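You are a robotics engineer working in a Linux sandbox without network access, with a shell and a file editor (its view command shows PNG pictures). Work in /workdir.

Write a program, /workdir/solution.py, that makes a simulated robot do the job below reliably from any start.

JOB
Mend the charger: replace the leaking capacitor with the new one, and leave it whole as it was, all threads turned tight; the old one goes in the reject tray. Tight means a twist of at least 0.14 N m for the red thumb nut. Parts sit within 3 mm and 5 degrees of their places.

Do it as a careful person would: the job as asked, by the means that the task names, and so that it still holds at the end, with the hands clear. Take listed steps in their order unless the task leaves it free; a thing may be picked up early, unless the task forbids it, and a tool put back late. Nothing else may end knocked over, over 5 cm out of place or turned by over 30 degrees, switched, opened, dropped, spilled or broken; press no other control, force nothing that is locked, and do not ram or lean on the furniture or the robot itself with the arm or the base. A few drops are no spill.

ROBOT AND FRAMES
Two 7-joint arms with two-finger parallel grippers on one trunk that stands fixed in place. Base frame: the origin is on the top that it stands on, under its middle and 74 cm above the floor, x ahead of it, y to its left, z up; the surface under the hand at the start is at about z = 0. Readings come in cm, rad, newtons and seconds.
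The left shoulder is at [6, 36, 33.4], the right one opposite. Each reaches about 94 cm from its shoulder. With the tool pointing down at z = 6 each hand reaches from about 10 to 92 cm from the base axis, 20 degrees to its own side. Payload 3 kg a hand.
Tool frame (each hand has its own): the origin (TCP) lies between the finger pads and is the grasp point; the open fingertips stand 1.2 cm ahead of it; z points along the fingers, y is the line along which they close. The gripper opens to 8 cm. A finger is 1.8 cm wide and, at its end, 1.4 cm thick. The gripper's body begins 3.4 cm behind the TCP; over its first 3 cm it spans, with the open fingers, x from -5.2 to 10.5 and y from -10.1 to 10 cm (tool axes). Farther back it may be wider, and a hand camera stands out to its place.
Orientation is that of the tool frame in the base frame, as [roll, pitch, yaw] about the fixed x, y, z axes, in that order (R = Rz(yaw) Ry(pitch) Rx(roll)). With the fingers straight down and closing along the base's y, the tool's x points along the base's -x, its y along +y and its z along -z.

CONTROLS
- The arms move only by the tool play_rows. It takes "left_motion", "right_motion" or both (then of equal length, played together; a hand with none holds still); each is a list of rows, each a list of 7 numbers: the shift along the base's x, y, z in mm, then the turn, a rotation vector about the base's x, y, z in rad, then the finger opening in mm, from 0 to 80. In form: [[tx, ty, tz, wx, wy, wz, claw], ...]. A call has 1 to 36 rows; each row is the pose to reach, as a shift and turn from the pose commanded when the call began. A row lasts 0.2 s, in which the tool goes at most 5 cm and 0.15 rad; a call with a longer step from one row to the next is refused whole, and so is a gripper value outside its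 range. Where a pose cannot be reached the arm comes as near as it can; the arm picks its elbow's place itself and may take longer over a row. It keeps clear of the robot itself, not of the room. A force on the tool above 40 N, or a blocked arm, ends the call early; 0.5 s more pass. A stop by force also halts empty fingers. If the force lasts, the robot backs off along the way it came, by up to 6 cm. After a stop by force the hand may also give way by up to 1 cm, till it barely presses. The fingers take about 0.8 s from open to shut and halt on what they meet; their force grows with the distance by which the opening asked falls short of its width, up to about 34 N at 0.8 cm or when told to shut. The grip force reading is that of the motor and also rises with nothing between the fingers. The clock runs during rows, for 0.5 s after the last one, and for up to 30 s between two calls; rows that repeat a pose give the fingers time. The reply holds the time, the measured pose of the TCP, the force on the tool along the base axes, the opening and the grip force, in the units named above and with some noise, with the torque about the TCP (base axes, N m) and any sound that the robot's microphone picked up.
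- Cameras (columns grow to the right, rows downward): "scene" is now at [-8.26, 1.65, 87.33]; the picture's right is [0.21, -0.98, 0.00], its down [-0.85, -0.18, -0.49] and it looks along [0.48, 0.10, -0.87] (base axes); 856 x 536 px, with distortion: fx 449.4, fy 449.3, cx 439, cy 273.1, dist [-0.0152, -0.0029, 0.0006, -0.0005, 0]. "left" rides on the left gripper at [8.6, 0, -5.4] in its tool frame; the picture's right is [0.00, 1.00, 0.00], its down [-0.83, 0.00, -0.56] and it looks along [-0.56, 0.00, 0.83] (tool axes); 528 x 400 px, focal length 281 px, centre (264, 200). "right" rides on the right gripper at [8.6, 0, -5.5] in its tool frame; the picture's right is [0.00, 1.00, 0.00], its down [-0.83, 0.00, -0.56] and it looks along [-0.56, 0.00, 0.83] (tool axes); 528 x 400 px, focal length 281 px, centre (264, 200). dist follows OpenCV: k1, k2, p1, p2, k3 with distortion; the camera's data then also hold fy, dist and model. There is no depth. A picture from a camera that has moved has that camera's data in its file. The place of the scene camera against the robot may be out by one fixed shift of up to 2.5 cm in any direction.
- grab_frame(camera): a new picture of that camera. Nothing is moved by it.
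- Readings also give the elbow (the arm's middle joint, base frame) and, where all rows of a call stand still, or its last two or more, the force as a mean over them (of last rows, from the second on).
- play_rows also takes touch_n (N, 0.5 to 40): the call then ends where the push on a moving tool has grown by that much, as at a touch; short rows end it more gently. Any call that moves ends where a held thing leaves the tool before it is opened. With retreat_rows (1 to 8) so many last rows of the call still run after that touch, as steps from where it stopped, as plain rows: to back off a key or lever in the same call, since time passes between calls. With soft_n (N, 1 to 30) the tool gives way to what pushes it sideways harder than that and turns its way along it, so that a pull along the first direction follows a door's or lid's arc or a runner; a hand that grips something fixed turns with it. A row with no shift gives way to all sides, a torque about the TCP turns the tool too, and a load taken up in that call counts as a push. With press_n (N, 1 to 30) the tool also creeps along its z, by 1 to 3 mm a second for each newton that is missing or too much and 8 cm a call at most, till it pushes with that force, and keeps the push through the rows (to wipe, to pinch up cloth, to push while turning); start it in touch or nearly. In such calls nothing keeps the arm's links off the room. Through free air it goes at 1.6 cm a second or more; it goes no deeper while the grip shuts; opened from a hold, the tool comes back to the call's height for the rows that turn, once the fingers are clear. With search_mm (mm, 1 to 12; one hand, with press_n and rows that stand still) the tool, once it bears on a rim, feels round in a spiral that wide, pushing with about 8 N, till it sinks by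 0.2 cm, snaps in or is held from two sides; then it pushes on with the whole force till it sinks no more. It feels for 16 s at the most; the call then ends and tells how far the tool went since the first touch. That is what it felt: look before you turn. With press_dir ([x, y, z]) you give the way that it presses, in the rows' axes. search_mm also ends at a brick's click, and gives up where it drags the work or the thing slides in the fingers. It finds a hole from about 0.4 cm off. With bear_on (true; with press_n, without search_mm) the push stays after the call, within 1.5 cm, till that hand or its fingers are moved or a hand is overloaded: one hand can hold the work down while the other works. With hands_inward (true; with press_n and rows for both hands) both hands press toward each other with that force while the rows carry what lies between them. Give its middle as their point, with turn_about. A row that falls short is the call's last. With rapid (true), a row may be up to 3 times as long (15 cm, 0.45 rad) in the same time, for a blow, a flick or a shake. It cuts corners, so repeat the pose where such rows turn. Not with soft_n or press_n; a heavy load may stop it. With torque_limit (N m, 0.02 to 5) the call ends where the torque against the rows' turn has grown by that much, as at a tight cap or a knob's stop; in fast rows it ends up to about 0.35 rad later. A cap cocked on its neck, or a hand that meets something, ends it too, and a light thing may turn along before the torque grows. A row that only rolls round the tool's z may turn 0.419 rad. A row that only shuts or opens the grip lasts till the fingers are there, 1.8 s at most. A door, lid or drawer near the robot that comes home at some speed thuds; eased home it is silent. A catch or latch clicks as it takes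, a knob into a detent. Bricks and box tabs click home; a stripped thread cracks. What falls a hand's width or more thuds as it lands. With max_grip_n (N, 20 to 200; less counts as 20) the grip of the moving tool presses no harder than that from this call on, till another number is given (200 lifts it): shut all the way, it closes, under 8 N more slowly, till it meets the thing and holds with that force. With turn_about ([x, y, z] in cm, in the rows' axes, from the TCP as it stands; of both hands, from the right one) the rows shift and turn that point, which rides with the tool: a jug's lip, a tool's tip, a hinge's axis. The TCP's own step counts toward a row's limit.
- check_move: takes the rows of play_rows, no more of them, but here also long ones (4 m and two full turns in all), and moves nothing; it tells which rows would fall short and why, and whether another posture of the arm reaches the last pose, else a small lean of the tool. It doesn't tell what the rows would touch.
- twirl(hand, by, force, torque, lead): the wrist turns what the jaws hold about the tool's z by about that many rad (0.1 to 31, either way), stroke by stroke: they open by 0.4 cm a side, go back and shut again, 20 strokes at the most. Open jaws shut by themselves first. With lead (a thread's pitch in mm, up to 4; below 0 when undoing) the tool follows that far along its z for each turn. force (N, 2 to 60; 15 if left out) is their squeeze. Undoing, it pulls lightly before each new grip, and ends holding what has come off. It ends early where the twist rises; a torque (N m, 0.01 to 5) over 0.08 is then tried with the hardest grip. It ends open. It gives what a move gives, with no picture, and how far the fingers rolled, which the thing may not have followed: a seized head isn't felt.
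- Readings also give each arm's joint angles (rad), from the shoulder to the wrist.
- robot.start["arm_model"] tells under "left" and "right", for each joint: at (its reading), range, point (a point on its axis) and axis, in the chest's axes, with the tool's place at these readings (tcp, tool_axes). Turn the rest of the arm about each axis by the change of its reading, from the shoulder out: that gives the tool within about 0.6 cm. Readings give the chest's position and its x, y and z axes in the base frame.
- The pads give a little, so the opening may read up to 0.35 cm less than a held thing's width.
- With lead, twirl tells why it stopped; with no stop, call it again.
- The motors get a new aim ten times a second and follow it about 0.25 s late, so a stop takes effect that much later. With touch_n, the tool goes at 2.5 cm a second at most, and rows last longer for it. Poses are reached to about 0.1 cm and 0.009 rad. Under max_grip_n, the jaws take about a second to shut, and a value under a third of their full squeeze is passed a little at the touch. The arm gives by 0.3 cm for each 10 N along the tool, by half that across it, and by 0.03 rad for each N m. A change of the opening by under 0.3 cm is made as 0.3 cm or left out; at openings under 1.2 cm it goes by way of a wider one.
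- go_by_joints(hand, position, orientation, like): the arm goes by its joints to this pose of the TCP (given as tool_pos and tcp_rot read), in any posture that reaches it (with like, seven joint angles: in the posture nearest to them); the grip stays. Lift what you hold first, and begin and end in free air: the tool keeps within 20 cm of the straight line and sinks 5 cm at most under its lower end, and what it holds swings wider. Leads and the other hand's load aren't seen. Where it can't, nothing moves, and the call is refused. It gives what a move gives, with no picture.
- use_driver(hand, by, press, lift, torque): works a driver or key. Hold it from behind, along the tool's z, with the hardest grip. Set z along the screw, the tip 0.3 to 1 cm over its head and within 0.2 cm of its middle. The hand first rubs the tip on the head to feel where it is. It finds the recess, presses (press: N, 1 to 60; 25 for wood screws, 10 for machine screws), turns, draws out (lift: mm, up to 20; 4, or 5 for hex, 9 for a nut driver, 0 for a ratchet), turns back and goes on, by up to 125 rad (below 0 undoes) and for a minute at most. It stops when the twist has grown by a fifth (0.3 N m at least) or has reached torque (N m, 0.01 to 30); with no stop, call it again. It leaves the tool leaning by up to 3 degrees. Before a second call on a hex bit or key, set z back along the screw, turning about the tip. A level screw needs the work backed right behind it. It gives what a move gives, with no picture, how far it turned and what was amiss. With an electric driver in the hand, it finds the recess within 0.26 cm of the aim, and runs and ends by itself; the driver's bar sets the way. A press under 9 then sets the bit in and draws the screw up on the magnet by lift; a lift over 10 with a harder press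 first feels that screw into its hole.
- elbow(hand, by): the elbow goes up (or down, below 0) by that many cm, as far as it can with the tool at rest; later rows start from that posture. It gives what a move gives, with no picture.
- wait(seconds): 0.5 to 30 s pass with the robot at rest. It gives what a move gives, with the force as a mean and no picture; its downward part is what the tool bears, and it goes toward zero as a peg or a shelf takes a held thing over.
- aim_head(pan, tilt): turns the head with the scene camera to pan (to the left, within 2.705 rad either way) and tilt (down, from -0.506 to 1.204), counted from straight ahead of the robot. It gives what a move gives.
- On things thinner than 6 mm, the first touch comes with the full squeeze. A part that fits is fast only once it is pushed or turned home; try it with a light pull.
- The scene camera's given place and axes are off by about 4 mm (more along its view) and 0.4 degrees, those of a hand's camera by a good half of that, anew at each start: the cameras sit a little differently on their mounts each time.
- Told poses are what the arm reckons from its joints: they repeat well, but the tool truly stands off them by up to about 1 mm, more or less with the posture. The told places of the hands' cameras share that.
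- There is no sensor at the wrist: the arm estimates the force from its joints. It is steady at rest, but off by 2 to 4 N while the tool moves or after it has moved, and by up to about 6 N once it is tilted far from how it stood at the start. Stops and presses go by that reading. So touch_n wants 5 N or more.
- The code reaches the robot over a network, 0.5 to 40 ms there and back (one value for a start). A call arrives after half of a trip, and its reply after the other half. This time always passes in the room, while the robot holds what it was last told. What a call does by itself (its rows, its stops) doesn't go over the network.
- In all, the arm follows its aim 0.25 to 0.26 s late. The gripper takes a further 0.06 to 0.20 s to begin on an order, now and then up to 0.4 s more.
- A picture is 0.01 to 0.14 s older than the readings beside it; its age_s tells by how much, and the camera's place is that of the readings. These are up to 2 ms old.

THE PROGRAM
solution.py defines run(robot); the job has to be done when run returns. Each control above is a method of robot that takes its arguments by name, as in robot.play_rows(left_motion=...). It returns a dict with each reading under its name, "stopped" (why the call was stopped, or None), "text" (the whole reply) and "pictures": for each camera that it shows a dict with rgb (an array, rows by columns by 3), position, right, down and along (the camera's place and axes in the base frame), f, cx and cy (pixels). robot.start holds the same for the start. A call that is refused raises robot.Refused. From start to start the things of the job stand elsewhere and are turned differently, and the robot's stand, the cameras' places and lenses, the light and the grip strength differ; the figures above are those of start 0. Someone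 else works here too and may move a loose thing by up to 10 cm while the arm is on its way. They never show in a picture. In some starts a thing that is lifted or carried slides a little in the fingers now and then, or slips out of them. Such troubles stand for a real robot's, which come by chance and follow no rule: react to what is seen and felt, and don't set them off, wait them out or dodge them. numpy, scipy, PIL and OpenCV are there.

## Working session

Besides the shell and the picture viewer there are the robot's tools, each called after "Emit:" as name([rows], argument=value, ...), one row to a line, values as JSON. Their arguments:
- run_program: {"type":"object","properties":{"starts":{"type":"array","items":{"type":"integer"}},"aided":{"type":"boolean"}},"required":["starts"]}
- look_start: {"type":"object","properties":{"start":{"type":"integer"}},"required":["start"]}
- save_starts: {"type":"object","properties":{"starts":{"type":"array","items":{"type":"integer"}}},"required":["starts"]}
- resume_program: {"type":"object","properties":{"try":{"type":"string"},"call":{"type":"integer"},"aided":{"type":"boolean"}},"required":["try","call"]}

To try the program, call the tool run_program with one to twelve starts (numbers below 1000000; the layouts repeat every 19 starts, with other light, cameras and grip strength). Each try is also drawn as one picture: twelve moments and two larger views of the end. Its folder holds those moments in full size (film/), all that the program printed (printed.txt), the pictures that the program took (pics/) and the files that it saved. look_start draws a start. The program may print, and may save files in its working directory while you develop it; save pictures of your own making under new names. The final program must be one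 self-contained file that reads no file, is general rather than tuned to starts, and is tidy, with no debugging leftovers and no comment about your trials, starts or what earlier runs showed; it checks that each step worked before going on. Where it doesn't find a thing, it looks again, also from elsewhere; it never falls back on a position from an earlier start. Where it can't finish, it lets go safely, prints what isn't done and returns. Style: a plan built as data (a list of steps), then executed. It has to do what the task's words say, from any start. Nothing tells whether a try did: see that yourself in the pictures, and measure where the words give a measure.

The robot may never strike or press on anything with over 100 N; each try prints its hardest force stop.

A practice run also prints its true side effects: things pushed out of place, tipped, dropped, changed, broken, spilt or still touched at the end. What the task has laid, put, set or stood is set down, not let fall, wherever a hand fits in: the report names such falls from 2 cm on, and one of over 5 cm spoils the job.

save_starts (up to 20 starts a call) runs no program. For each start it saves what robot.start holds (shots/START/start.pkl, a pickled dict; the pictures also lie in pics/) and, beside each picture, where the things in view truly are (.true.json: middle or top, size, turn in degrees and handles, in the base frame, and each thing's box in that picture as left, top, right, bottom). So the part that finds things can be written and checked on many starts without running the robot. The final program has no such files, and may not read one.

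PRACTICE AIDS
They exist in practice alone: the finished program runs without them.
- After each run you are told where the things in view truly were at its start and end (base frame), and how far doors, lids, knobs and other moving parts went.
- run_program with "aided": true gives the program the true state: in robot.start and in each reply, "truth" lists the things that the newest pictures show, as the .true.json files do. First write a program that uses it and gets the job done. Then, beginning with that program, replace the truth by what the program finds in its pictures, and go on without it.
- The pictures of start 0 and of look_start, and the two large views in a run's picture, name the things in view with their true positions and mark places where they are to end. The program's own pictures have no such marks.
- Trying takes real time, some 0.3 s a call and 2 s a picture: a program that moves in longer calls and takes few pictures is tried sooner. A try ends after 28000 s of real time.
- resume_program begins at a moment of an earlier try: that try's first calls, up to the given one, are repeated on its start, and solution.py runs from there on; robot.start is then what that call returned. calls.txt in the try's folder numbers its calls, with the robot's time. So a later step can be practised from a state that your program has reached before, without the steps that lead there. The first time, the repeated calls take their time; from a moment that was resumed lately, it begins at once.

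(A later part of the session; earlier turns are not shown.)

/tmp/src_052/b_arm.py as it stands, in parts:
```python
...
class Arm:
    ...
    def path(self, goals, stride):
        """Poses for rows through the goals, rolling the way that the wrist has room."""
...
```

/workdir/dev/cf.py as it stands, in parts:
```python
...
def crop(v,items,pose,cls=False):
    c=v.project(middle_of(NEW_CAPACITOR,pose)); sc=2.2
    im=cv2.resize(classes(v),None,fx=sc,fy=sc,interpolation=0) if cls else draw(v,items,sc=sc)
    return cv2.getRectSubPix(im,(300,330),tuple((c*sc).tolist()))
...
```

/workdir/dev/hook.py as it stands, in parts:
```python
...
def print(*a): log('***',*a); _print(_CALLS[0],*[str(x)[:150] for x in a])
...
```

```bash
cd /workdir && python3 - <<'E'
from PIL import Image
d='runs/052_start105/pics/'
fs=['354_left','363_left','372_left','383_right','417_right','422_right']
W=528;H=400
sheet=Image.new('RGB',(W*3,H*2))
for i,f in enumerate(fs): sheet.paste(Image.open(d+f+'.png').convert('RGB'),((i%3)*W,(i//3)*H))
sheet.save('/tmp/s105.png')
E
sed -n 80,140p dev/hook.py; cat build.sh; cat dev/state.py | head -40
```

```text
after('calibrate_left',lambda m,r:'s%.2f L%s R%s'%(_T['sup'],m.left.mount*[1,1,1,57,57,57],m.right.mount*[1,1,1,57,57,57]))
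def restore(m,s):
    by={**things(m),'left':m.left,'right':m.right,None:None}
    for k,(c,o) in s['things'].items(): by[k].carrier,by[k].offset,by[k].parking=by[c],o,s['parking'][k]
    for k,(mo,w,op,l) in s['arms'].items(): a=by[k]; a.mount,a.white,a.opening,a.load=mo,w,op,by[l]
    for k,x in s.get('last',{}).items(): by[k].last_seen=x
    set_heights(m.bench,s['heights'])
def resumed(robot):
    S=min(_pk.loads(__import__('zlib').decompress(_b64.b64decode(STATE))),key=lambda S:abs(S['t']-robot.start['t'])); robot.start['arm_model']=S['arm_model']; m=_T['m']=Mender(robot); restore(m,S['state']); _CALLS[0]=S['call']
    for a in(m.left,m.right):
        if a.load is None or S['lost']: a.opening,a.load=min(a.gap,8),None
    if S['lost']: p=m.bench.parts[S['lost']]; p.carrier,p.offset,p.last_seen=None,None,(m.right.pose if not m.right.is_resting() else m.left.pose)@FLIP
    return m,S
_carry_out=carry_out
def carry_out(m,step):
    _T['m']=m; i=_T['step']=PLAN.index(step) if step in PLAN else 99
    _pk.dump(dict(state=snap(m,True),call=_CALLS[0],arm_model=m.right.station.readings['arm_model']),open('s%02d.pkl'%i,'wb'))
    if i==4: log(str({n[:8]:p.parking is not None and (*place_of(p.parking)[:2].round().astype(int).tolist(),round(math.degrees(yaw_of(p.parking)))) for n,p in m.bench.parts.items()}))
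    log('STEP',i,step.words,'j',m.right.read('joint angles')[[0,1,2,6]].round(1))
    return _carry_out(m,step)
def steps(m,a,b=None):
    for s in PLAN[a:b]:
        if not carry_out(m,s): return print('gave up')
_run=run
def guarded(f,*a):
    try: f(*a)
    except Exception as e: log(_tb.format_exc()); print('CRASH',repr(e)[:200],_tb.extract_tb(e.__traceback__)[-1][1:3])
def run(robot): guarded(_run,robot)
#!/bin/bash
# build.sh -> clean solution; build.sh x.py ... -> with dev hook and extra files
cd /workdir
if [ $# = 0 ]; then cat src/*.py > solution.py; else (cat src/*.py dev/hook.py; for f in "$@"; do cat dev/$f; done) > solution.py; fi
python3 -m py_compile solution.py
# state.py RUN:CALL:STEP[:LAST[:lost part]] ... -> dev/st.py with the states embedded (state of the last picture up to that call, or of the step's start)
import sys,pickle,base64,zlib,glob,re
out=[]
for a in sys.argv[1:]:
    r,call,step,last,lost=(a.split(':')+['',''])[:5]; r='/workdir/runs/'+r; call=int(call)
    S=max((s for s in(pickle.load(open(f,'rb')) for f in sorted(glob.glob(r+'/s[0-9]*.pkl'))) if s['call']<=call),key=lambda s:s['call'])
    for f in sorted(glob.glob(r+'/v*.pkl')):
        d=pickle.load(open(f,'rb'))
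        if S['call']<d['call']<=call: S['state']={**d['state'],'heights':S['state']['heights']}
    t=[l for l in open(r+'/calls.txt') if re.match(r'\s*%d\b'%call,l)][0]; print(a,t.strip()[:100])
    S.update(call=call,step=int(step),last=int(last) if last else None,lost=lost.replace('_',' '),t=float(re.search(r'([0-9.]+) ?s',t).group(1))); out.append(S)
open('/workdir/dev/st.py','w').write('STATE=%r\n'%base64.b64encode(zlib.compress(pickle.dumps(out))))
```

View /tmp/s105.png

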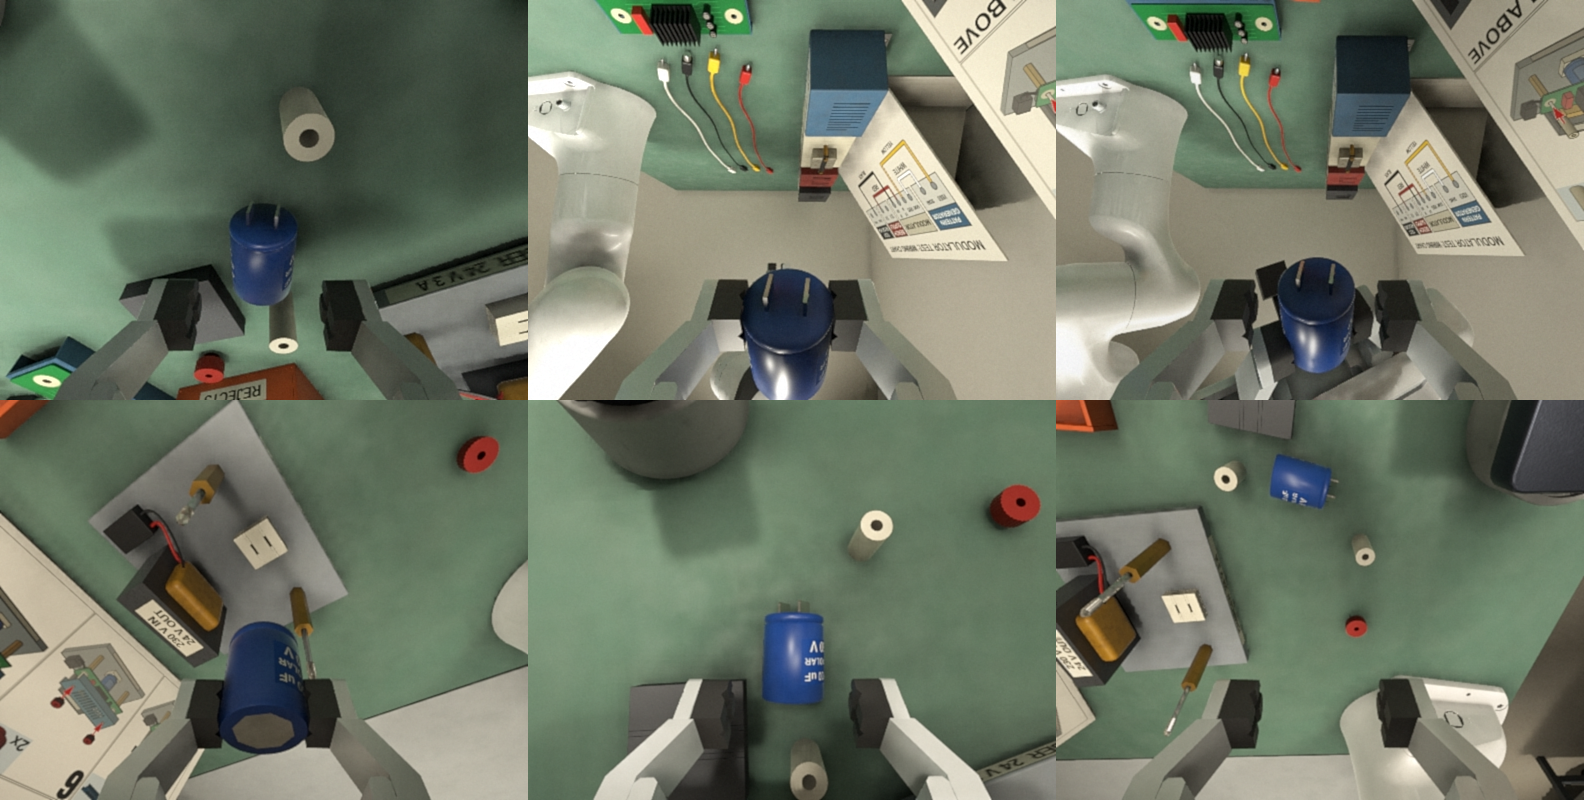

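```bash
cd /workdir && python3 - <<'E'
from PIL import Image, ImageDraw
import glob,os
W=528;H=400
rows=[]
for s in (101,102,103,104,105,107):
    d='runs/052_start%d/pics/'%s
    fs=sorted(f for f in glob.glob(d+'*.png') if 'scene' not in f)
    L=[i for i,f in enumerate(fs) if f.endswith('left.png') and int(os.path.basename(f)[:3])>200]
    i=L[2]
    rows.append((s,fs[i],fs[i+1]))
sheet=Image.new('RGB',(W*3,H*2))
for k,(s,a,b) in enumerate(rows):
    A=Image.open(a).convert('RGB').crop((164,200,364,400)).resize((264,264));B=Image.open(b).convert('RGB').crop((164,200,364,400)).resize((264,264))
    sheet.paste(A,((k%3)*W,(k//3)*H));sheet.paste(B,((k%3)*W+264,(k//3)*H))
    ImageDraw.Draw(sheet).text(((k%3)*W+5,(k//3)*H+270),'%s %s %s'%(s,a[-13:],b[-13:]))
sheet.crop((0,0,W*3,700)).save('/tmp/s105b.png')
E
```

```text
(no output)
```

View /tmp/s105b.png

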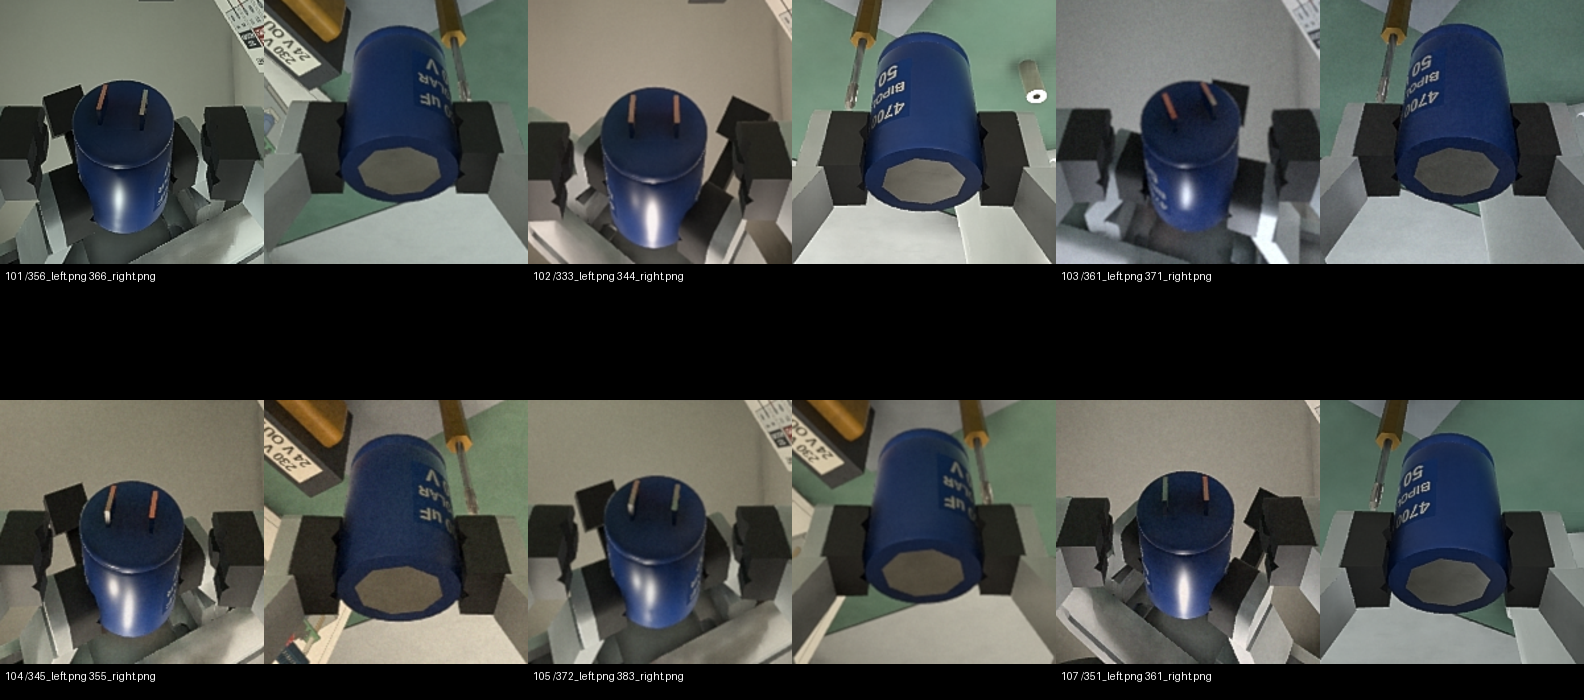

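```bash
cd /workdir && ./build.sh full.py && cat dev/lg.sh
```

```text
#!/bin/bash
# lg.sh RUN from to : log lines by call number
awk -v a=$2 -v b=$3 '{n=substr($1,2)+0; if(n>=a&&n<=b) print}' /workdir/runs/$1/log.txt | sed -e 's/^\[\([0-9]*\) [0-9]*\] */\1 /' -e 's/  */ /g' -e 's/stopped in row [0-9]* ([a-z]* hand): //' -e 's/While trying to [^:]*: //' -e 's/ tilt0.0//' -e 's/out of reach, approached as far as the arm can/OOR/' | cut -c1-${4:-170}
```

Emit:
run_program(starts=[105,111], aided=true)

```text
start 105: the program ran to its end; ended at 1366 s after 599 calls; force stops 0; side effects: none; picture: runs/053_start105/film.png
truly, at the start (base frame, cm): regulator board middle [27.8, 15.0, 7.9], turned -90.0 degrees; slotted guard middle [27.8, 15.0, 9.5], turned -90.0 degrees; new capacitor middle [17.9, 13.3, 1.5], turned 37.0 degrees; red thumb nut middle [27.8, 20.8, 10.9], turned -90.0 degrees; red thumb nut middle [27.8, 9.2, 10.9], turned -90.0 degrees; leaking capacitor middle [27.8, 15.0, 4.2], turned -90.0 degrees; reject tray top [34.0, -5.5, 0.4], turned 86.0 degrees; charger leaflet middle [54.3, 11.9, 13.3], turned -95.0 degrees; reject tray middle [34.0, -5.5, 1.4], turned -94.0 degrees; charger middle [31.0, 15.0, 5.6], turned -90.0 degrees
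truly, at the end (base frame, cm): regulator board middle [27.6, 15.0, 7.9], turned -89.0 degrees; slotted guard middle [27.7, 15.1, 9.4], turned -89.0 degrees; new capacitor middle [27.7, 15.0, 4.2], turned 91.0 degrees; red thumb nut middle [27.6, 20.8, 10.9], turned 76.0 degrees; red thumb nut middle [27.7, 9.2, 10.9], turned 31.0 degrees; leaking capacitor middle [34.7, -4.1, 1.9], turned -73.0 degrees; reject tray top [34.0, -5.5, 0.4], turned 86.0 degrees; wiring chart middle [59.9, -48.0, 13.3], turned -90.0 degrees; red plug middle [31.3, -26.2, 0.7], turned -20.0 degrees; yellow plug middle [27.6, -23.4, 0.7], turned -20.0 degrees; black plug middle [23.7, -24.2, 0.7], turned -20.0 degrees; white plug middle [20.0, -25.4, 0.7], turned -20.0 degrees
243 While trying to lift off the board: the right hand cannot reach [ 26. -15.   5.].
244 While trying to lift off the board: the right hand cannot reach [ 26. -15.  18.].
599 The charger is mended.

start 111: the program ran to its end; ended at 4326 s after 1000 calls; force stops 0; side effects: none; picture: runs/053_start111/film.png
truly, at the start (base frame, cm): regulator board middle [22.8, 20.0, 7.9], turned -90.0 degrees; slotted guard middle [22.8, 20.0, 9.5], turned -90.0 degrees; new capacitor middle [11.3, 17.3, 1.5], turned -106.0 degrees; red thumb nut middle [22.8, 25.8, 10.9], turned -90.0 degrees; red thumb nut middle [22.8, 14.2, 10.9], turned -90.0 degrees; leaking capacitor middle [22.8, 20.0, 4.2], turned -90.0 degrees; reject tray top [27.9, -0.5, 0.4], turned 86.0 degrees; charger leaflet middle [46.4, 26.0, 13.3], turned -87.0 degrees; reject tray middle [27.9, -0.5, 1.4], turned -94.0 degrees
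truly, at the end (base frame, cm): regulator board middle [22.1, 20.0, 7.9], turned -86.0 degrees; slotted guard middle [22.1, 19.8, 9.5], turned -87.0 degrees; new capacitor middle [22.1, 19.9, 4.2], turned 94.0 degrees; red thumb nut middle [21.7, 25.7, 11.2], turned -77.0 degrees; red thumb nut middle [22.0, -10.0, 0.7], turned 143.0 degrees; leaking capacitor middle [28.5, -1.2, 1.9], turned 98.0 degrees; reject tray top [27.9, -0.5, 0.4], turned 86.0 degrees; wiring chart middle [54.9, -43.0, 13.3], turned -90.0 degrees
506 While trying to turn the second thumb nut tight: the right hand cannot reach [23. 26. 12.].
603 While trying to turn the second thumb nut tight: the right hand cannot reach [23. 26. 12.].
629 While trying to turn the second thumb nut tight: the second nut is stuck.
715 While trying to turn the second thumb nut tight: the right hand cannot reach [22. 26. 12.].
811 While trying to turn the second thumb nut tight: the right hand cannot reach [22. 26. 12.].
907 While trying to turn the second thumb nut tight: the right hand cannot reach [22. 26. 12.].
932 While trying to turn the second thumb nut tight: the second nut is stuck.
993 While trying to turn the second thumb nut tight: the right hand cannot reach [22. 26. 12.].
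993 Not done: turn the second thumb nut tight; turn the first thumb nut tight; take the hands away.
```

```bash
cd /workdir; dev/lg.sh 053_start111 470 640 230; awk '$1>=478 && $1<=512' runs/053_start111/joints.txt | cut -c1-100
```

```text
472 twirl z11.74 F [-1.0, -0.7, -1.9] gap 3.3 fingers rolled: 17.977 | strokes: 7 T[0.14, -0.12, 0.08]
475 twirl z11.63 F [0.4, 0.1, -2.4] gap 3.25 fingers rolled: 10.716 | strokes: 6 T[0.02, 0.11, 0.07]
478 twirl z11.50 F [-0.7, -0.5, 0.4] gap 3.42 fingers rolled: 7.156 | strokes: 7 T[0.14, -0.03, 0.23]
480 twirl z11.53 F [-1.1, 0.9, -0.2] gap 3.3 fingers rolled: 2.496 | strokes: 4 | stopped: the twist at the wrist rose to the torque asked for T[0.1, -0.09, 0.15]
506 play_rows z11.65 F [0.6, -0.2, -0.4] gap 2.06 right hand OOR: row 1 (row 1: the arm would meet the robot's body; short by 0.0 cm and 0.07 rad) 
506 *** the right hand cannot reach [23. 26. 12.].
512 find charger [25.9 20.14 5.6 ] yaw90.2 err[ 0. 0.14 -0. ] true -90.0/0
516 confirm charger d[-0.03 -0.04 0. ] dyaw0.2 s0.79
522 twirl z11.93 F [0.8, -0.1, -2.0] gap 3.4 fingers rolled: -10.978 | strokes: 7 T[0.01, 0.14, 0.16]
524 twirl z12.08 F [-1.0, 1.6, -1.1] gap 3.37 fingers rolled: -8.936 | strokes: 10 T[-0.07, -0.04, 0.12]
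526 twirl z12.35 F [0.2, 0.1, -0.8] gap 3.3 fingers rolled: -16.249 | strokes: 7 T[0.02, -0.02, 0.09]
528 twirl z12.37 F [0.3, -0.6, 0.4] gap 3.3 fingers rolled: -16.232 | strokes: 6 T[0.07, 0.07, 0.19]
530 twirl z12.76 F [0.9, -0.3, -3.2] gap 2.1 fingers rolled: -6.807 | strokes: 3 | stopped: it has come off its thread and is still held T[0.1, 0.04, 0.14]
530 take hold[ 0.01 -0. 2.03] rot[ -0.3 -0.1 150.1] gap2.10
536 choose_place [13. 14. 2.1] yaw45 lean-0 tilt0 rest0
540 play_rows z1.49 F [0.6, 0.7, -0.1] gap 2.06 TOUCH 
543 set_down second nut s0.81 [13.05 14.15 0.68] yaw45.0 err[-0.05 0.15 -0.02] true 55.0/0
547 find charger [25.81 20.24 5.6 ] yaw90.8 err[-0.09 0.24 -0. ] true -90.0/0
551 find second nut [13.03 14.13 0.68] yaw44.8 err[-0.07 0.13 -0.02] true 55.0/0
552 choose_grasp right fit it w2.1 [13. 14.1 1.4] yaw45 lean-0 awk0.0
556 confirm second nut d[-0.01 -0. 0. ] dyaw-0.7 s0.77
559 take hold[-0. -0. 1.43] rot[-0. -0.1 0.5] gap2.04
563 gauge hold[-0.01 0.07 1.39] rot[-0. -0.1 0. ] s0.83 [22.46 25.99 13.99] yaw91.0 tilt0.2 err[-0.04 0.09 -0.01] true 104.0/1
563 confirm charger d[-0.02 -0.02 0. ] dyaw0.2 s0.82
567 play_rows z12.26 F [0.8, 0.2, -0.2] gap 1.97 TOUCH 
567 slide_home second nut left 0.64 F[ 0.8 0.2 -0.2]
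571 twirl z11.98 F [-0.4, -0.6, 0.0] gap 3.19 fingers rolled: 17.977 | strokes: 7 T[0.08, -0.05, 0.21]
573 twirl z11.65 F [1.3, -0.5, -0.5] gap 3.16 fingers rolled: 13.526 | strokes: 7 T[0.22, 0.08, 0.25]
575 twirl z11.52 F [0.3, -0.5, -0.7] gap 3.21 fingers rolled: 7.557 | strokes: 7 | stopped: the twist at the wrist rose to the torque asked for T[0.1, 0.09, 0.14]
603 play_rows z11.68 F [3.4, 0.3, -1.2] gap 2.07 right hand OOR: row 1 (row 1: the arm would meet the robot's body; short by 0.0 cm and 0.07 rad) 
603 *** the right hand cannot reach [23. 26. 12.].
609 find charger [25.75 20.19 5.6 ] yaw90.1 err[-0.05 0.09 -0. ] true -90.0/0
613 confirm charger d[-0.03 0. 0. ] dyaw0.0 s0.85
617 twirl z11.99 F [1.3, 0.1, -1.6] gap 3.3 fingers rolled: -8.186 | strokes: 9 T[0.06, 0.12, 0.21]
620 twirl z12.36 F [0.2, -0.9, -0.7] gap 3.3 fingers rolled: -9.338 | strokes: 8 T[0.23, 0.11, 0.26]
622 twirl z12.31 F [-0.2, 1.1, -1.5] gap 3.35 fingers rolled: -2.409 | strokes: 5 | stopped: it turns too hard, or the strokes slip, at about 0.56 N m T[0.02, 0.02, 0.24]
626 take hold[-0. -0. 1.45] rot[-0. -0. -0.6] gap1.97
627 play_rows z12.19 F [-2.3, 0.4, -2.3] gap 1.96 TOUCH 
629 *** the second nut is stuck.
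634 find charger [25.64 20.15 5.6 ] yaw91.1 err[-0.06 0.15 -0. ] true -89.0/0
638 confirm charger d[-0.02 -0.05 0. ] dyaw0.0 s0.82
478 twirl [23. 26. 12.] [ 1.   0.6  0.3  1.9 -0.3  0.7 -0.3] [-26.  74.  29.] [-2.2 -0.1 -0.1  2.3 -
479 play_ [23. 26. 12.] [ 1.   0.6  0.3  1.9 -0.2  0.7 -0.1] [-26.  74.  29.] [-2.2 -0.1 -0.1  2.3 -
480 twirl [23. 26. 12.] [ 1.   0.6  0.4  1.9 -0.3  0.7 -0.2] [-26.  74.  29.] [-2.2 -0.1 -0.1  2.3 -
481 play_ [23. 26. 12.] [ 1.   0.6  0.3  1.9 -0.3  0.7 -0.1] [-26.  74.  29.] [-2.2 -0.1 -0.1  2.3 -
482 play_ [23. 26. 12.] [ 1.   0.6  0.4  1.9 -0.3  0.7 -0.2] [-26.  74.  29.] [-2.2 -0.1 -0.1  2.3 -
483 play_ [23. 26. 12.] [ 1.   0.6  0.4  1.9 -0.3  0.7 -0.3] [-26.  74.  29.] [-2.2 -0.1 -0.1  2.3 -
484 play_ [23. 26. 12.] [ 0.9  0.6  0.4  1.8 -0.3  0.8 -0.4] [-26.  74.  29.] [-2.2 -0.1 -0.1  2.3 -
485 play_ [23. 26. 12.] [ 0.9  0.6  0.4  1.8 -0.4  0.8 -0.5] [-26.  74.  29.] [-2.2 -0.1 -0.1  2.3 -
486 play_ [23. 26. 12.] [ 0.9  0.6  0.4  1.8 -0.4  0.8 -0.6] [-26.  74.  29.] [-2.2 -0.1 -0.1  2.3 -
487 play_ [23. 26. 12.] [ 0.9  0.6  0.5  1.8 -0.4  0.8 -0.7] [-26.  74.  29.] [-2.2 -0.1 -0.1  2.3 -
488 play_ [23. 26. 12.] [ 0.9  0.6  0.5  1.8 -0.4  0.8 -0.7] [-26.  74.  29.] [-2.2 -0.1 -0.1  2.3 -
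489 play_ [23. 26. 12.] [ 0.9  0.6  0.5  1.8 -0.4  0.8 -0.7] [-26.  74.  29.] [-2.2 -0.1 -0.1  2.3 -
490 play_ [23. 26. 12.] [ 0.9  0.6  0.5  1.8 -0.4  0.8 -0.7] [-26.  74.  29.] [-2.2 -0.1 -0.1  2.3 -
491 play_ [23. 26. 12.] [ 0.9  0.6  0.4  1.8 -0.4  0.8 -0.6] [-26.  74.  29.] [-2.2 -0.1 -0.1  2.3 -
492 play_ [23. 26. 12.] [ 0.9  0.6  0.4  1.8 -0.4  0.8 -0.5] [-26.  74.  29.] [-2.2 -0.1 -0.1  2.3 -
493 play_ [23. 26. 12.] [ 0.9  0.6  0.4  1.9 -0.3  0.8 -0.4] [-26.  74.  29.] [-2.2 -0.1 -0.1  2.3 -
494 play_ [23. 26. 12.] [ 0.9  0.6  0.4  1.9 -0.3  0.8 -0.4] [-26.  74.  29.] [-2.2 -0.1 -0.1  2.3 -
495 play_ [23. 26. 12.] [ 0.9  0.6  0.4  1.9 -0.3  0.7 -0.3] [-26.  74.  29.] [-2.2 -0.1 -0.1  2.3 -
496 play_ [23. 26. 12.] [ 1.   0.6  0.4  1.9 -0.3  0.7 -0.2] [-26.  74.  29.] [-2.2 -0.1 -0.1  2.3 -
497 play_ [23. 26. 12.] [ 1.   0.6  0.4  1.9 -0.3  0.7 -0.2] [-26.  74.  29.] [-2.2 -0.1 -0.1  2.3 -
498 play_ [23. 26. 12.] [ 1.   0.6  0.3  1.9 -0.3  0.7 -0.1] [-26.  74.  29.] [-2.2 -0.1 -0.1  2.3 -
499 play_ [23. 26. 12.] [ 1.   0.6  0.3  1.9 -0.3  0.7 -0. ] [-26.  74.  29.] [-2.2 -0.1 -0.1  2.3 -
500 play_ [23. 26. 12.] [ 1.   0.6  0.3  1.9 -0.3  0.7  0.1] [-26.  74.  29.] [-2.2 -0.1 -0.1  2.3 -
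501 play_ [23. 26. 12.] [ 1.   0.6  0.3  1.9 -0.2  0.7  0.1] [-26.  74.  29.] [-2.2 -0.1 -0.1  2.3 -
502 play_ [23. 26. 12.] [ 1.   0.6  0.3  1.9 -0.2  0.7  0.2] [-26.  74.  29.] [-2.2 -0.1 -0.1  2.3 -
503 play_ [23. 26. 12.] [ 1.1  0.6  0.3  1.9 -0.2  0.7  0.3] [-26.  74.  29.] [-2.2 -0.1 -0.1  2.3 -
504 play_ [23. 26. 12.] [ 1.1  0.6  0.3  1.9 -0.2  0.7  0.3] [-26.  74.  29.] [-2.2 -0.1 -0.1  2.3 -
505 play_ [23. 26. 12.] [ 1.1  0.6  0.2  1.9 -0.2  0.7  0.4] [-26.  74.  29.] [-2.2 -0.1 -0.1  2.3 -
506 play_ [23. 26. 12.] [ 1.1  0.6  0.2  1.9 -0.2  0.7  0.4] [-26.  74.  29.] [-2.2 -0.1 -0.1  2.3 -
507 play_ [23. 26. 12.] [ 1.1  0.6  0.2  1.9 -0.2  0.7  0.4] [-26.  74.  29.] [-2.2 -0.1 -0.1  2.3 -
508 play_ [23. 26. 18.] [ 1.1  0.5  0.3  1.8 -0.2  0.8  0.4] [-26.  74.  29.] [-2.2 -0.1 -0.1  2.3 -
511 play_ [26. 15. 18.] [ 0.8  0.2  0.4  2.2 -0.1  0.7 -0.3] [-26.  74.  29.] [-2.2 -0.1 -0.1  2.3 -
```

```bash
cd /workdir && dev/lg.sh 053_start105 222 262 230; awk '$1>=226 && $1<=256' runs/053_start105/joints.txt | cut -c1-100; dev/lg.sh 053_start105 300 375 200
```

```text
223 set_down second sleeve s0.99 [12. 8.96 1.6 ] yaw75.0 err[-0. -0.14 0. ] true -105.0/0
223 STEP 9 lift off the board j [1.3 0.3 0.1 0.2]
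227 find charger [30.91 14.93 5.6 ] yaw90.1 err[ 0.01 -0.07 -0. ] true -90.0/0
231 confirm charger d[ 0.02 -0.05 0. ] dyaw0.1 s0.81
234 take hold[-0.02 -0. 1.8 ] rot[-0. -0. -0.] gap2.96
239 choose_place [ 26.2 -15.1 3.4] yaw0 lean0 tilt0 rest0
242 confirm guard d[-0.03 -0.04 0. ] dyaw0.0 s0.85
243 play_rows z6.85 F [-1.1, 0.1, -1.2] gap 2.96 right hand OOR: row 2 (row 2: the arm would meet the robot's body; short by 0.4 cm and 0.0 rad) 
243 *** the right hand cannot reach [ 26. -15. 5.].
244 play_rows z6.94 F [-0.9, 0.1, -2.3] gap 2.96 right hand OOR: row 1 (row 1: joint 4 at its end (1 is at the shoulder); short by 2.7 cm and 0.0 rad) 
244 *** the right hand cannot reach [ 26. -15. 18.].
246 choose_place [25. 29. 1.8] yaw165 lean0 tilt0 rest0
247 elbow z17.98 F [1.0, 0.7, -1.4] gap 2.96 right hand OOR: row 1 
251 play_rows z1.84 F [0.8, -0.3, 1.5] gap 2.96 TOUCH 
254 set_down board s0.89 [24.98 28.97 1.2 ] yaw164.7 err[-0.02 -0.13 -0.1 ] true -15.0/0
254 STEP 10 put the leaking capacitor in the reject tray j [ 1.5 0.8 -0.3 -1.8]
258 find reject tray [33.94 -5.63 1.4 ] yaw85.5 err[-0.06 -0.13 -0. ] true -94.0/0
262 find charger [30.88 14.96 5.6 ] yaw90.2 err[-0.02 -0.04 -0. ] true -90.0/0
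226 play_ [31. 10. 18.] [ 1.   0.1  0.1  2.3 -0.   0.7 -0.5] [-26.  74.  29.] [-2.2 -0.1 -0.1  2.3 -
228 play_ [31. 10. 18.] [ 1.   0.1  0.1  2.3 -0.   0.7 -0.5] [-26.  74.  29.] [-2.2 -0.1 -0.1  2.3 -
230 play_ [28. 15. 14.] [ 1.1  0.3  0.1  2.2 -0.   0.6 -0.4] [-26.  74.  29.] [-2.2 -0.1 -0.1  2.3 -
232 play_ [28. 15.  9.] [ 1.1  0.4  0.1  2.2 -0.1  0.5 -0.4] [-26.  74.  29.] [-2.2 -0.1 -0.1  2.3 -
233 play_ [28. 15.  8.] [ 1.1  0.4  0.1  2.2 -0.1  0.5 -0.4] [-26.  74.  29.] [-2.2 -0.1 -0.1  2.3 -
234 play_ [28. 15.  8.] [ 1.1  0.4  0.1  2.2 -0.1  0.5 -0.4] [-26.  74.  29.] [-2.2 -0.1 -0.1  2.3 -
235 play_ [28. 15. 14.] [ 1.1  0.3  0.1  2.2 -0.   0.6 -0.4] [-26.  74.  29.] [-2.2 -0.1 -0.1  2.3 -
236 play_ [28. 15. 18.] [ 1.1  0.2  0.1  2.2 -0.   0.7 -0.4] [-26.  74.  29.] [-2.2 -0.1 -0.1  2.3 -
238 play_ [28. 15. 18.] [ 1.1  0.2  0.1  2.2 -0.   0.7 -0.4] [-26.  74.  29.] [-2.2 -0.1 -0.1  2.3 -
241 play_ [ 26. -15.   7.] [ 1.8 -0.1 -1.2  3.  -0.4  0.1  1.1] [-26.  74.  29.] [-2.2 -0.1 -0.1  2.
243 play_ [ 26. -15.   7.] [ 2.5 -0.  -1.8  3.  -0.3  0.1  1. ] [-26.  74.  29.] [-2.2 -0.1 -0.1  2.
244 play_ [ 26. -15.   7.] [ 2.4 -0.  -1.7  3.  -0.3  0.1  1. ] [-26.  74.  29.] [-2.2 -0.1 -0.1  2.
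245 play_ [ 26. -15.  18.] [ 1.5 -0.7 -0.8  3.  -0.7  0.8  1.3] [-26.  74.  29.] [-2.2 -0.1 -0.1  2.
247 elbow [ 26. -15.  18.] [ 1.2 -0.6 -0.5  3.  -0.5  0.7  1.1] [-26.  74.  29.] [-2.2 -0.1 -0.1  2.
249 play_ [25. 29.  6.] [ 1.6  0.8 -0.3  1.7  0.3  0.7 -1.8] [-26.  74.  29.] [-2.2 -0.1 -0.1  2.3 -
250 play_ [25. 29.  4.] [ 1.6  0.8 -0.3  1.7  0.3  0.7 -1.8] [-26.  74.  29.] [-2.2 -0.1 -0.1  2.3 -
251 play_ [25. 29.  2.] [ 1.5  0.9 -0.3  1.6  0.3  0.7 -1.8] [-26.  74.  29.] [-2.2 -0.1 -0.1  2.3 -
252 play_ [25. 29.  2.] [ 1.5  0.9 -0.3  1.6  0.3  0.7 -1.8] [-26.  74.  29.] [-2.2 -0.1 -0.1  2.3 -
253 play_ [25. 29.  5.] [ 1.5  0.8 -0.3  1.7  0.3  0.7 -1.8] [-26.  74.  29.] [-2.2 -0.1 -0.1  2.3 -
302 take hold[2.03 0. 0.2 ] rot[-127.3 -0.2 127. ] gap2.86
305 choose_place [17.4 6. 1.7] yaw0 lean0 tilt90 rest90
309 play_rows z1.71 F [0.8, 2.2, 1.7] gap 2.86 TOUCH 
316 find new capacitor [16.93 5.71 1.5 ] yaw-0.8 tilt90.0 err[ 0.03 -0.09 0. ] true -90.0/90
316 set_down new capacitor s0.78 [16.93 5.71 1.5 ] yaw-0.8 tilt90.0 err[ 0.03 -0.09 0. ] true -90.0/90
320 find new capacitor [16.97 5.67 1.5 ] yaw0.3 tilt90.0 err[ 0.07 -0.13 0. ] true -90.0/90
329 choose_grasp left pass it over w2.9 [16.1 5.7 1.7] yaw0 lean-0 awk2.6
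333 confirm new capacitor d[-0.08 0.09 0. ] dyaw0.6 s0.61
338 take hold[ 0.65 -0. 0.19] rot[ -0.2 -89.9 0.2] gap2.86
343 gauge_blades left hold[0.6 0.02 0.21] spin9.3 [38.01 -1.09 28.79] yaw-77.2 tilt44.7 err[ 0.01 -0.19 0.19] true 103.0/45
348 take hold[ 0.08 -0. 3.57] rot[ 0. -0. -145.6] gap2.86
351 gauge_blades right hold[ 0.05 -0.01 3.62] spin-145.7 [38.03 -1.09 28.75] yaw-77.4 tilt44.7 err[ 0.03 -0.19 0.15] true 103.0/45
353 elbow z28.33 F [-0.2, 0.2, -0.7] gap 4.37 left hand OOR: row 1 
362 gauge hold[ 0.2 -0.02 3.52] rot[ 0.1 0.1 34.3] s0.84 [27.61 15.1 15.03] yaw90.3 tilt0.1 err[ 0.01 -0.1 0.03] true 90.0/1
362 confirm charger d[ 0.05 -0.35 0. ] dyaw-0.0 s0.80
365 play_rows z6.75 F [0.0, -0.5, -1.3] gap 2.86 TOUCH 
365 slide_home new capacitor left 0.78 F[ 0. -0.5 -1.3]
366 play_rows z6.74 F [0.7, -0.8, 1.1] gap 2.86 the right tool went since the first touch: [-0.37, 0.0, -0.01] | it sank and bears again, or is held from two sides 
367 play_rows z6.00 F [1.5, 0.2, -0.1] gap 2.86 the right tool went since the first touch: [0.33, -0.35, -0.72] | heard: snap | it sank and bears again, or is held from two sides 
369 STEP 13 put the board back j [0.8 0.5 0.4 0.4]
373 find charger [30.86 14.95 5.6 ] yaw90.2 err[-0.04 -0.05 -0. ] true -90.0/0
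```

```bash
cd /workdir && dev/lg.sh 053_start105 254 302 200; grep -h -o "row [0-9]*: [a-zA-Z' 0-9]*" runs/04[5-9]*/log.txt runs/05*/log.txt | sed 's/row [0-9]*: //' | sort | uniq -c; for r in runs/04[67]_start*; do echo -n "$r: "; grep -h "confirm charger" $r/log.txt | sed -e 's/.*d\[//' -e 's/\].*//' | awk '{d=sqrt($1*$1+$2*$2); printf "%.2f ", d}'; echo; done
```

```text
254 set_down board s0.89 [24.98 28.97 1.2 ] yaw164.7 err[-0.02 -0.13 -0.1 ] true -15.0/0
254 STEP 10 put the leaking capacitor in the reject tray j [ 1.5 0.8 -0.3 -1.8]
258 find reject tray [33.94 -5.63 1.4 ] yaw85.5 err[-0.06 -0.13 -0. ] true -94.0/0
262 find charger [30.88 14.96 5.6 ] yaw90.2 err[-0.02 -0.04 -0. ] true -90.0/0
266 confirm charger d[ 0.11 -0.1 0. ] dyaw-0.1 s0.73
269 take hold[-0.01 -0. 3.55] rot[-0. 0. 35.] gap2.86
270 play_rows z7.54 F [-0.4, -0.2, -0.2] gap 2.86 heard: pop 
274 place_in_tray [34.2 -5.7 4.3] yaw-4 lean-20
277 confirm reject tray d[ 0.02 -0.01 0. ] dyaw0.1 s0.72
279 play_rows z4.54 F [0.9, 0.4, 1.4] gap 2.86 TOUCH 
285 find reject tray [33.96 -5.61 1.4 ] yaw85.6 err[-0.04 -0.11 -0. ] true -94.0/0
285 STEP 11 gather what has gone astray j [ 2.2 -0.8 -1.4 -0. ]
285 STEP 12 plug in the new capacitor j [ 2.2 -0.8 -1.4 -0. ]
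287 elbow z18.06 F [-0.9, -0.1, -1.8] gap 4.37 right hand OOR: row 1 
290 find charger [30.89 15.24 5.6 ] yaw90.2 err[-0.01 0.24 -0. ] true -90.0/0
294 find new capacitor [17.6 12.98 1.5 ] yaw13.3 tilt90.0 err[-0.3 -0.32 0. ] true 37.0/90
295 choose_grasp right move it w2.9 [17.5 13. 1.7] yaw-143 lean-0 awk0.0
299 confirm new capacitor d[0.02 0.03 0. ] dyaw-0.2 s0.60
302 take hold[2.03 0. 0.2 ] rot[-127.3 -0.2 127. ] gap2.86
      1 joint 4 at its end 
      1 joint 5
     11 the arm would meet the other arm
      7 the arm would meet the robot's body
runs/046_start42: 0.04 0.04 0.07 0.08 0.01 0.04 0.06 0.08 0.14 0.06 0.05 0.01 0.08 0.08 0.05 
runs/046_start44: 0.07 0.10 0.09 0.10 0.07 0.08 0.11 0.13 0.09 0.04 0.06 0.03 0.06 0.01 
runs/046_start60: 0.03 0.01 0.02 0.04 0.09 0.00 0.13 0.01 0.18 0.04 0.08 0.16 0.09 0.02 
runs/046_start61: 0.13 0.14 0.05 0.08 0.11 0.07 0.08 0.13 0.17 0.10 0.04 0.07 0.12 0.06 
runs/046_start66: 0.01 0.04 0.02 0.10 0.01 0.04 0.11 0.06 0.20 0.05 0.02 0.05 0.05 0.04 
runs/046_start67: 0.03 0.03 0.05 0.10 0.01 0.07 0.10 0.16 0.25 0.06 0.03 0.06 0.06 0.06 
runs/046_start68: 0.02 0.04 0.08 0.06 0.07 0.08 0.12 0.07 0.20 0.08 0.04 0.05 0.06 0.01 
runs/046_start69: 0.05 0.09 0.09 0.12 0.04 0.02 0.18 0.13 0.19 0.07 0.08 0.17 0.10 0.08 
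runs/046_start71: 0.02 0.04 0.06 0.06 0.09 0.06 0.11 0.08 0.18 0.04 0.02 0.11 0.06 0.01 
runs/046_start72: 0.05 0.04 0.04 0.10 0.05 0.03 0.12 0.07 0.27 0.03 0.05 0.04 0.08 0.06 
runs/046_start73: 0.04 0.07 0.08 0.02 0.06 0.06 0.09 0.48 0.20 0.03 0.02 0.21 0.04 0.01 
runs/046_start74: 0.09 0.04 0.04 0.07 0.03 0.01 0.10 0.03 0.30 0.00 0.07 0.10 0.08 0.02 
runs/047_start75: 0.02 0.04 0.04 0.04 0.05 0.02 0.15 0.09 0.21 0.04 0.05 0.08 0.04 0.03 
runs/047_start76: 0.01 0.05 0.05 0.05 0.04 0.01 0.15 
runs/047_start77: 0.01 0.11 0.10 0.09 0.12 0.11 0.11 0.09 0.19 0.04 0.02 0.09 0.13 0.03 
runs/047_start78: 0.04 0.04 0.06 0.01 0.06 0.03 0.15 0.14 0.22 0.03 0.05 0.10 0.05 0.01 
runs/047_start79: 0.07 0.03 0.04 0.03 0.07 0.06 0.11 0.15 0.19 0.06 0.03 0.07 0.06 0.06 
runs/047_start80: 0.01 0.08 0.03 0.15 0.05 0.04 0.14 0.09 0.33 0.11 0.07 0.12 0.13 0.04 
runs/047_start81: 0.02 0.06 0.07 0.05 0.14 0.08 0.14 0.15 0.13 0.06 0.05 0.08 0.05 0.04 
runs/047_start82: 0.02 0.05 0.03 0.11 0.04 0.04 0.08 0.04 0.19 0.03 0.03 0.03 0.06 0.02 
runs/047_start83: 0.02 0.04 0.01 0.04 0.04 0.04 0.07 0.01 0.16 0.10 0.06 0.08 0.05 0.01 
runs/047_start84: 0.03 0.09 0.07 0.09 0.11 0.08 0.07 0.10 0.24 0.05 0.03 0.15 0.07 0.04 
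runs/047_start85: 0.04 0.06 0.01 0.07 0.04 0.03 0.09 0.12 0.19 0.03 0.05 0.13 0.03 0.03 
runs/047_start86: 0.04 0.13 0.05 0.06 0.08 0.02 0.09 0.08 0.13 0.12 0.06 0.07 0.03 0.08 
```

```bash
cd /workdir && cat src/e_find.py
```

```text
# ---------------------------------------------------------------- spotting parts

ON_BENCH = (0.7, 0.7, 0, 0, 0, 0.15)
ANYWHERE = (0.7, 0.7, 0.7, 0.2, 0.2, 0.2)
BASES = (((0, 0), 5.0), ((6, 36), 11.5), ((6, -36), 11.5))
LOOK_ALIKE = {"brown": ("orange", None)}    # the tray, and the charger's brass and coil
CELL, CORNER = 0.5, np.array([-4.0, -40.0])
LEVELS = (0, 0.7, 1.4, 2.1, 3, 4, 5, 7, 10, 13)
GRID = CORNER + CELL * np.dstack(np.meshgrid(np.arange(140), np.arange(210), indexing="ij"))


def footing(pose):
    """The level frame at the origin of a pose."""
    return shift(*place_of(pose))


def blobs(view, colour):
    """The convex outlines of the patches of a colour."""
    mask = (view.mask(colour) & ~view.hidden).view(np.uint8)
    mask = cv2.morphologyEx(mask, cv2.MORPH_OPEN, np.ones((2, 2), np.uint8))
    contours, _ = cv2.findContours(mask, cv2.RETR_LIST, cv2.CHAIN_APPROX_SIMPLE)
    return [cv2.convexHull(contour)[:, 0].astype(np.float32) for contour in contours
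            if cv2.contourArea(contour) > 40 and cv2.contourArea(contour, True) < 0]


def centroid(polygon):
    moments = cv2.moments(polygon)
    return np.array([moments["m10"], moments["m01"]]) / max(moments["m00"], 1e-6)


def guesses(view, kind, floors):
    """Rough poses in which a part would cover one of the blobs of its colour.

    floors holds the levels that it may lie on, each with a mask of where that level is.
    """
    colour, index = kind.mark
    corners = kind.patches[index].corners

    def shape(pose):
        pixels = np.clip(view.project(carry(pose, corners)), 0, view.rgb.shape[1::-1])
        return pixels[hull_of(pixels)].astype(np.float32)

    def overlap(pose):
        common = cv2.intersectConvexConvex(blob, shape(pose))[0]
        return common / (cv2.contourArea(blob) + cv2.contourArea(shape(pose)) - common)

    for blob, rest, (floor, extent) in itertools.product(blobs(view, colour), kind.rests, floors):
        middle = carry(rest, corners).mean(axis=0)
        spot = view.at_level(centroid(blob), floor + middle[2])
        if not values_at(extent, spot, beyond=False):
            continue
        poses = [level(*spot, yaw) @ shift(*-middle) @ rest for yaw in np.arange(0, math.pi, deg(7.5))]
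        if not 0.4 < cv2.contourArea(blob) / max(cv2.contourArea(shape(poses[0])), 1.0) < 2.5:
            continue
        poses = [max(poses, key=overlap)]
        for _ in range(3):
            poses.append(shift(*spot - view.at_level(centroid(shape(poses[-1])), spot[2])) @ poses[-1])
        pose = max(poses, key=overlap)
        if overlap(pose) > 0.45:
            yield from lookalikes(kind, pose)


def lookalikes(kind, pose):
    """A pose and those with the same rough outline: turned end for end, or rolled over."""
    middle = middle_of(kind, pose)
    ends = [pose, shift(*middle) @ turn(z=math.pi) @ shift(*-middle) @ pose]
    if kind.is_round and is_lying(pose):
        return [end @ turn(z=deg(roll)) for end in ends for roll in range(0, 180 if kind.period else 1, 45)]
    return ends if kind.period > math.pi else ends[:1]


def shape_of(thing, riders):
    """The patches of a thing and of the parts that ride on it."""
    return thing.kind.patches + [patch._replace(corners=carry(part.offset, patch.corners))
                                 for part in riders for patch in part.kind.patches]


class Bench:
    """What is known of the bench: the things of the job, and where there is room."""

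    def __init__(self):
        self.charger, self.tray = Part("charger", CHARGER), Part("reject tray", TRAY)
        self.parts = {name: Part(name, kind, seat) for name, (kind, seat) in STACK.items()}
        for part in self.parts.values():
            if part.kind is not NEW_CAPACITOR:
                part.carrier, part.offset = self.charger, part.seat
        self.clear = np.zeros((len(LEVELS), *GRID.shape[:2]), bool)

    def riders(self, thing):
        return [part for part in self.parts.values() if part.carrier is thing]

    def placed(self):
        """The things whose places on the bench or the charger are known."""
        loose = [thing for thing in (self.charger, self.tray, *self.parts.values()) if thing.is_loose]
        return loose + (self.riders(self.charger) if self.charger.is_loose else [])

    def floors(self):
        """The levels that a part may have fallen on: the low parts of the bench, and the tops of things."""
        tops = [(solid[:, 2].max(), cells_under(solid, margin=2)) for thing in self.placed()
                if thing is not self.tray for solid in thing.solids]
        return [(0.0, self.relief() < 10)] + tops

    def fits(self, thing, poses, views, slack, reaches=(14, 8, 4, 2)):
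        """Fits of a thing to the views from each of the poses, the best first; none sinks into the bench."""
        patches = shape_of(thing, self.riders(thing))
        fits = (fit(patches, pose, views, slack, footing(pose), reaches=reaches) for pose in poses)
        return sorted((found for found in fits if found.support and lowest(thing.kind, found.pose) > -0.3),
                      key=lambda found: -found.merit)

    def without_doubles(self, thing, view):
        """A view without what other things show of the colour by which this one is spotted."""
        colours = LOOK_ALIKE.get(thing.kind.mark[0], thing.kind.mark[:1])
        return view.ignoring([carry(other.pose, patch.corners) for other in self.placed() if other is not thing
                              for patch in other.kind.patches if patch.colour in colours], margin=3)

    def bears(self, thing, pose):
        """Whether there is anything under a thing in this pose for it to lie on."""
        under = cells_under(np.vstack(solids_of(thing.kind, pose)), margin=1)
        return lowest(thing.kind, pose) < self.relief(without=thing)[under].max(initial=0) + 0.6

    def sightings(self, thing, views, near=None):
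        """The fits of a thing wherever the views may show it, the likeliest first.

        A part that has been lost may lie on top of other things, or, less likely, lean against them.
        """
        views = [self.without_doubles(thing, view) for view in views]
        fallen = thing.seat is not None and thing.last_seen is not None
        floors = self.floors() if fallen else [(0.0, np.ones(GRID.shape[:2], bool))]
        poses = [pose for view in views for pose in guesses(view, thing.kind, floors)
                 if near is None or math.dist(middle_of(thing.kind, pose)[:2], near[:2]) < 6]
        fits = self.fits(thing, poses, views, ON_BENCH)
        if fallen:
            leaning = self.fits(thing, [found.pose for found in fits[:6]], views, ANYWHERE)
            fits += [found._replace(merit=0.8 * found.merit) for found in leaning if self.bears(thing, found.pose)]
        return sorted(fits, key=lambda found: -found.merit)

    def follow(self, thing, view):
        """Tell whether a view shows a thing about where it is known to be, and note its exact pose."""
        fits = self.fits(thing, lookalikes(thing.kind, thing.pose), [view], ON_BENCH)
        is_there = bool(fits) and fits[0].support > 0.6
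        if is_there:
            thing.offset = fits[0].pose
        return is_there

    def follow_round(self, part, view):
        """Follow the loose parts beside a part, which may have been pushed along with it."""
        for other in self.parts.values():
            if other.is_loose and 0 < math.dist(other.middle, part.middle) < 8 and not self.follow(other, view):
                fits = self.sightings(other, [view], near=other.middle)
                other.offset = fits[0].pose if fits and fits[0].support > 0.7 else other.offset

    def is_on_its_seat(self, part):
        """Whether a part that was lost has dropped back onto its studs."""
        x, y, z = part.middle - middle_of(part.kind, self.charger.pose @ part.seat)
        return part.kind in (NUT, SLEEVE) and math.hypot(x, y) < 0.5 and abs(z) < 1.5

    def note(self, view):
        """Note at each level where the view shows free air with the mat behind it."""
        bare = view.bare_mat()
        for clear, z in zip(self.clear, LEVELS):
            clear |= view.read(bare, view.project(np.dstack([GRID, np.full(GRID.shape[:2], z)])))

    def relief(self, without=None):
        """The height map, with the known things drawn in at their present places.

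        Views from above cannot bound the height of narrow things such as leads; they count as low.
        """
        free = self.clear[:-1] & self.clear[1:]
        bounds = np.where(free.any(axis=0), np.take(LEVELS, free.argmax(axis=0)), 30.0)
        heights = grown(np.maximum(grown(grown(bounds, -7), 7), np.minimum(bounds, 2.5)), 1)
        solids = [(thing, solid) for thing in self.placed() for solid in thing.solids]
        for _, solid in solids:
            heights[cells_under(solid, margin=3)] = 0
        for centre, radius in BASES:
            heights[np.linalg.norm(GRID - centre, axis=2) < radius] = 30
        return piled_up(heights, [solid for thing, solid in solids if thing is not without])

    def room_for(self, part):
        """Height maps for the hand that puts a part down and fetches it again, and for the part itself.

        They also hold the places that are kept free. Parts from higher up in the charger lie there
        all that time; those from lower down come and go meanwhile, and need room for the fingers.
        """
        for_hand = for_part = self.relief(without=part)
        for other in self.parts.values():
            for pose in (other.parking, other.offset if other.is_loose else None):
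                if other is not part and pose is not None:
                    solids, lower_by = solids_of(other.kind, pose), part.seat[2, 3] - other.seat[2, 3]
                    for_hand = piled_up(for_hand, solids * int(lower_by <= 0))
                    for_part = piled_up(for_part, solids + [finger_room(other.kind, pose)] * int(lower_by >= 0))
        return for_hand, for_part


def grown(layer, cells):
    """A map whose high parts have spread, or shrunk, by so many cells."""
    return (cv2.dilate if cells > 0 else cv2.erode)(layer, np.ones((2 * abs(cells) + 1,) * 2, np.uint8))


def cells_under(solid, margin):
    mask = np.zeros(GRID.shape[:2], np.uint8)
    cells = ((solid[hull_of(solid[:, :2]), :2] - CORNER) / CELL).round().astype(np.int32)
    cv2.fillConvexPoly(mask, cells[:, ::-1].copy(), 1)
    return grown(mask, margin) > 0


def piled_up(relief, solids):
    for solid in solids:
        relief = np.maximum(relief, cells_under(solid, margin=1) * (solid[:, 2].max() + 0.2))
    return relief


def values_at(layer, points, beyond):
    """What a map of the bench holds under the points."""
    cells = ((points[..., :2] - CORNER) / CELL).round().astype(int)
    inside = ((cells >= 0) & (cells < layer.shape)).all(axis=-1)
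    return np.where(inside, layer[cells[..., 0] * inside, cells[..., 1] * inside], beyond)


def dips(relief, points):
    """How deep each point dips into a height map."""
    return np.maximum(values_at(relief, points, beyond=30) - np.maximum(points[..., 2], 0), 0)


def crowding(relief, points):
    """The cost of a cloud of points, or of each of several, for coming near to the things in a height map."""
    return sum(weight * np.log1p(dips(grown(relief, cells), points).sum(axis=-1))
               for cells, weight in ((-1, 10.0), (0, 1.5), (1, 0.4), (3, 0.1)))
```

```bash
cd /workdir; cat > solution.py <<'E'
def run(robot):
    print(robot.start["text"])
    for c in ("scene","right"):
        robot.grab_frame(camera=c)
E
```

```text
(no output)
```

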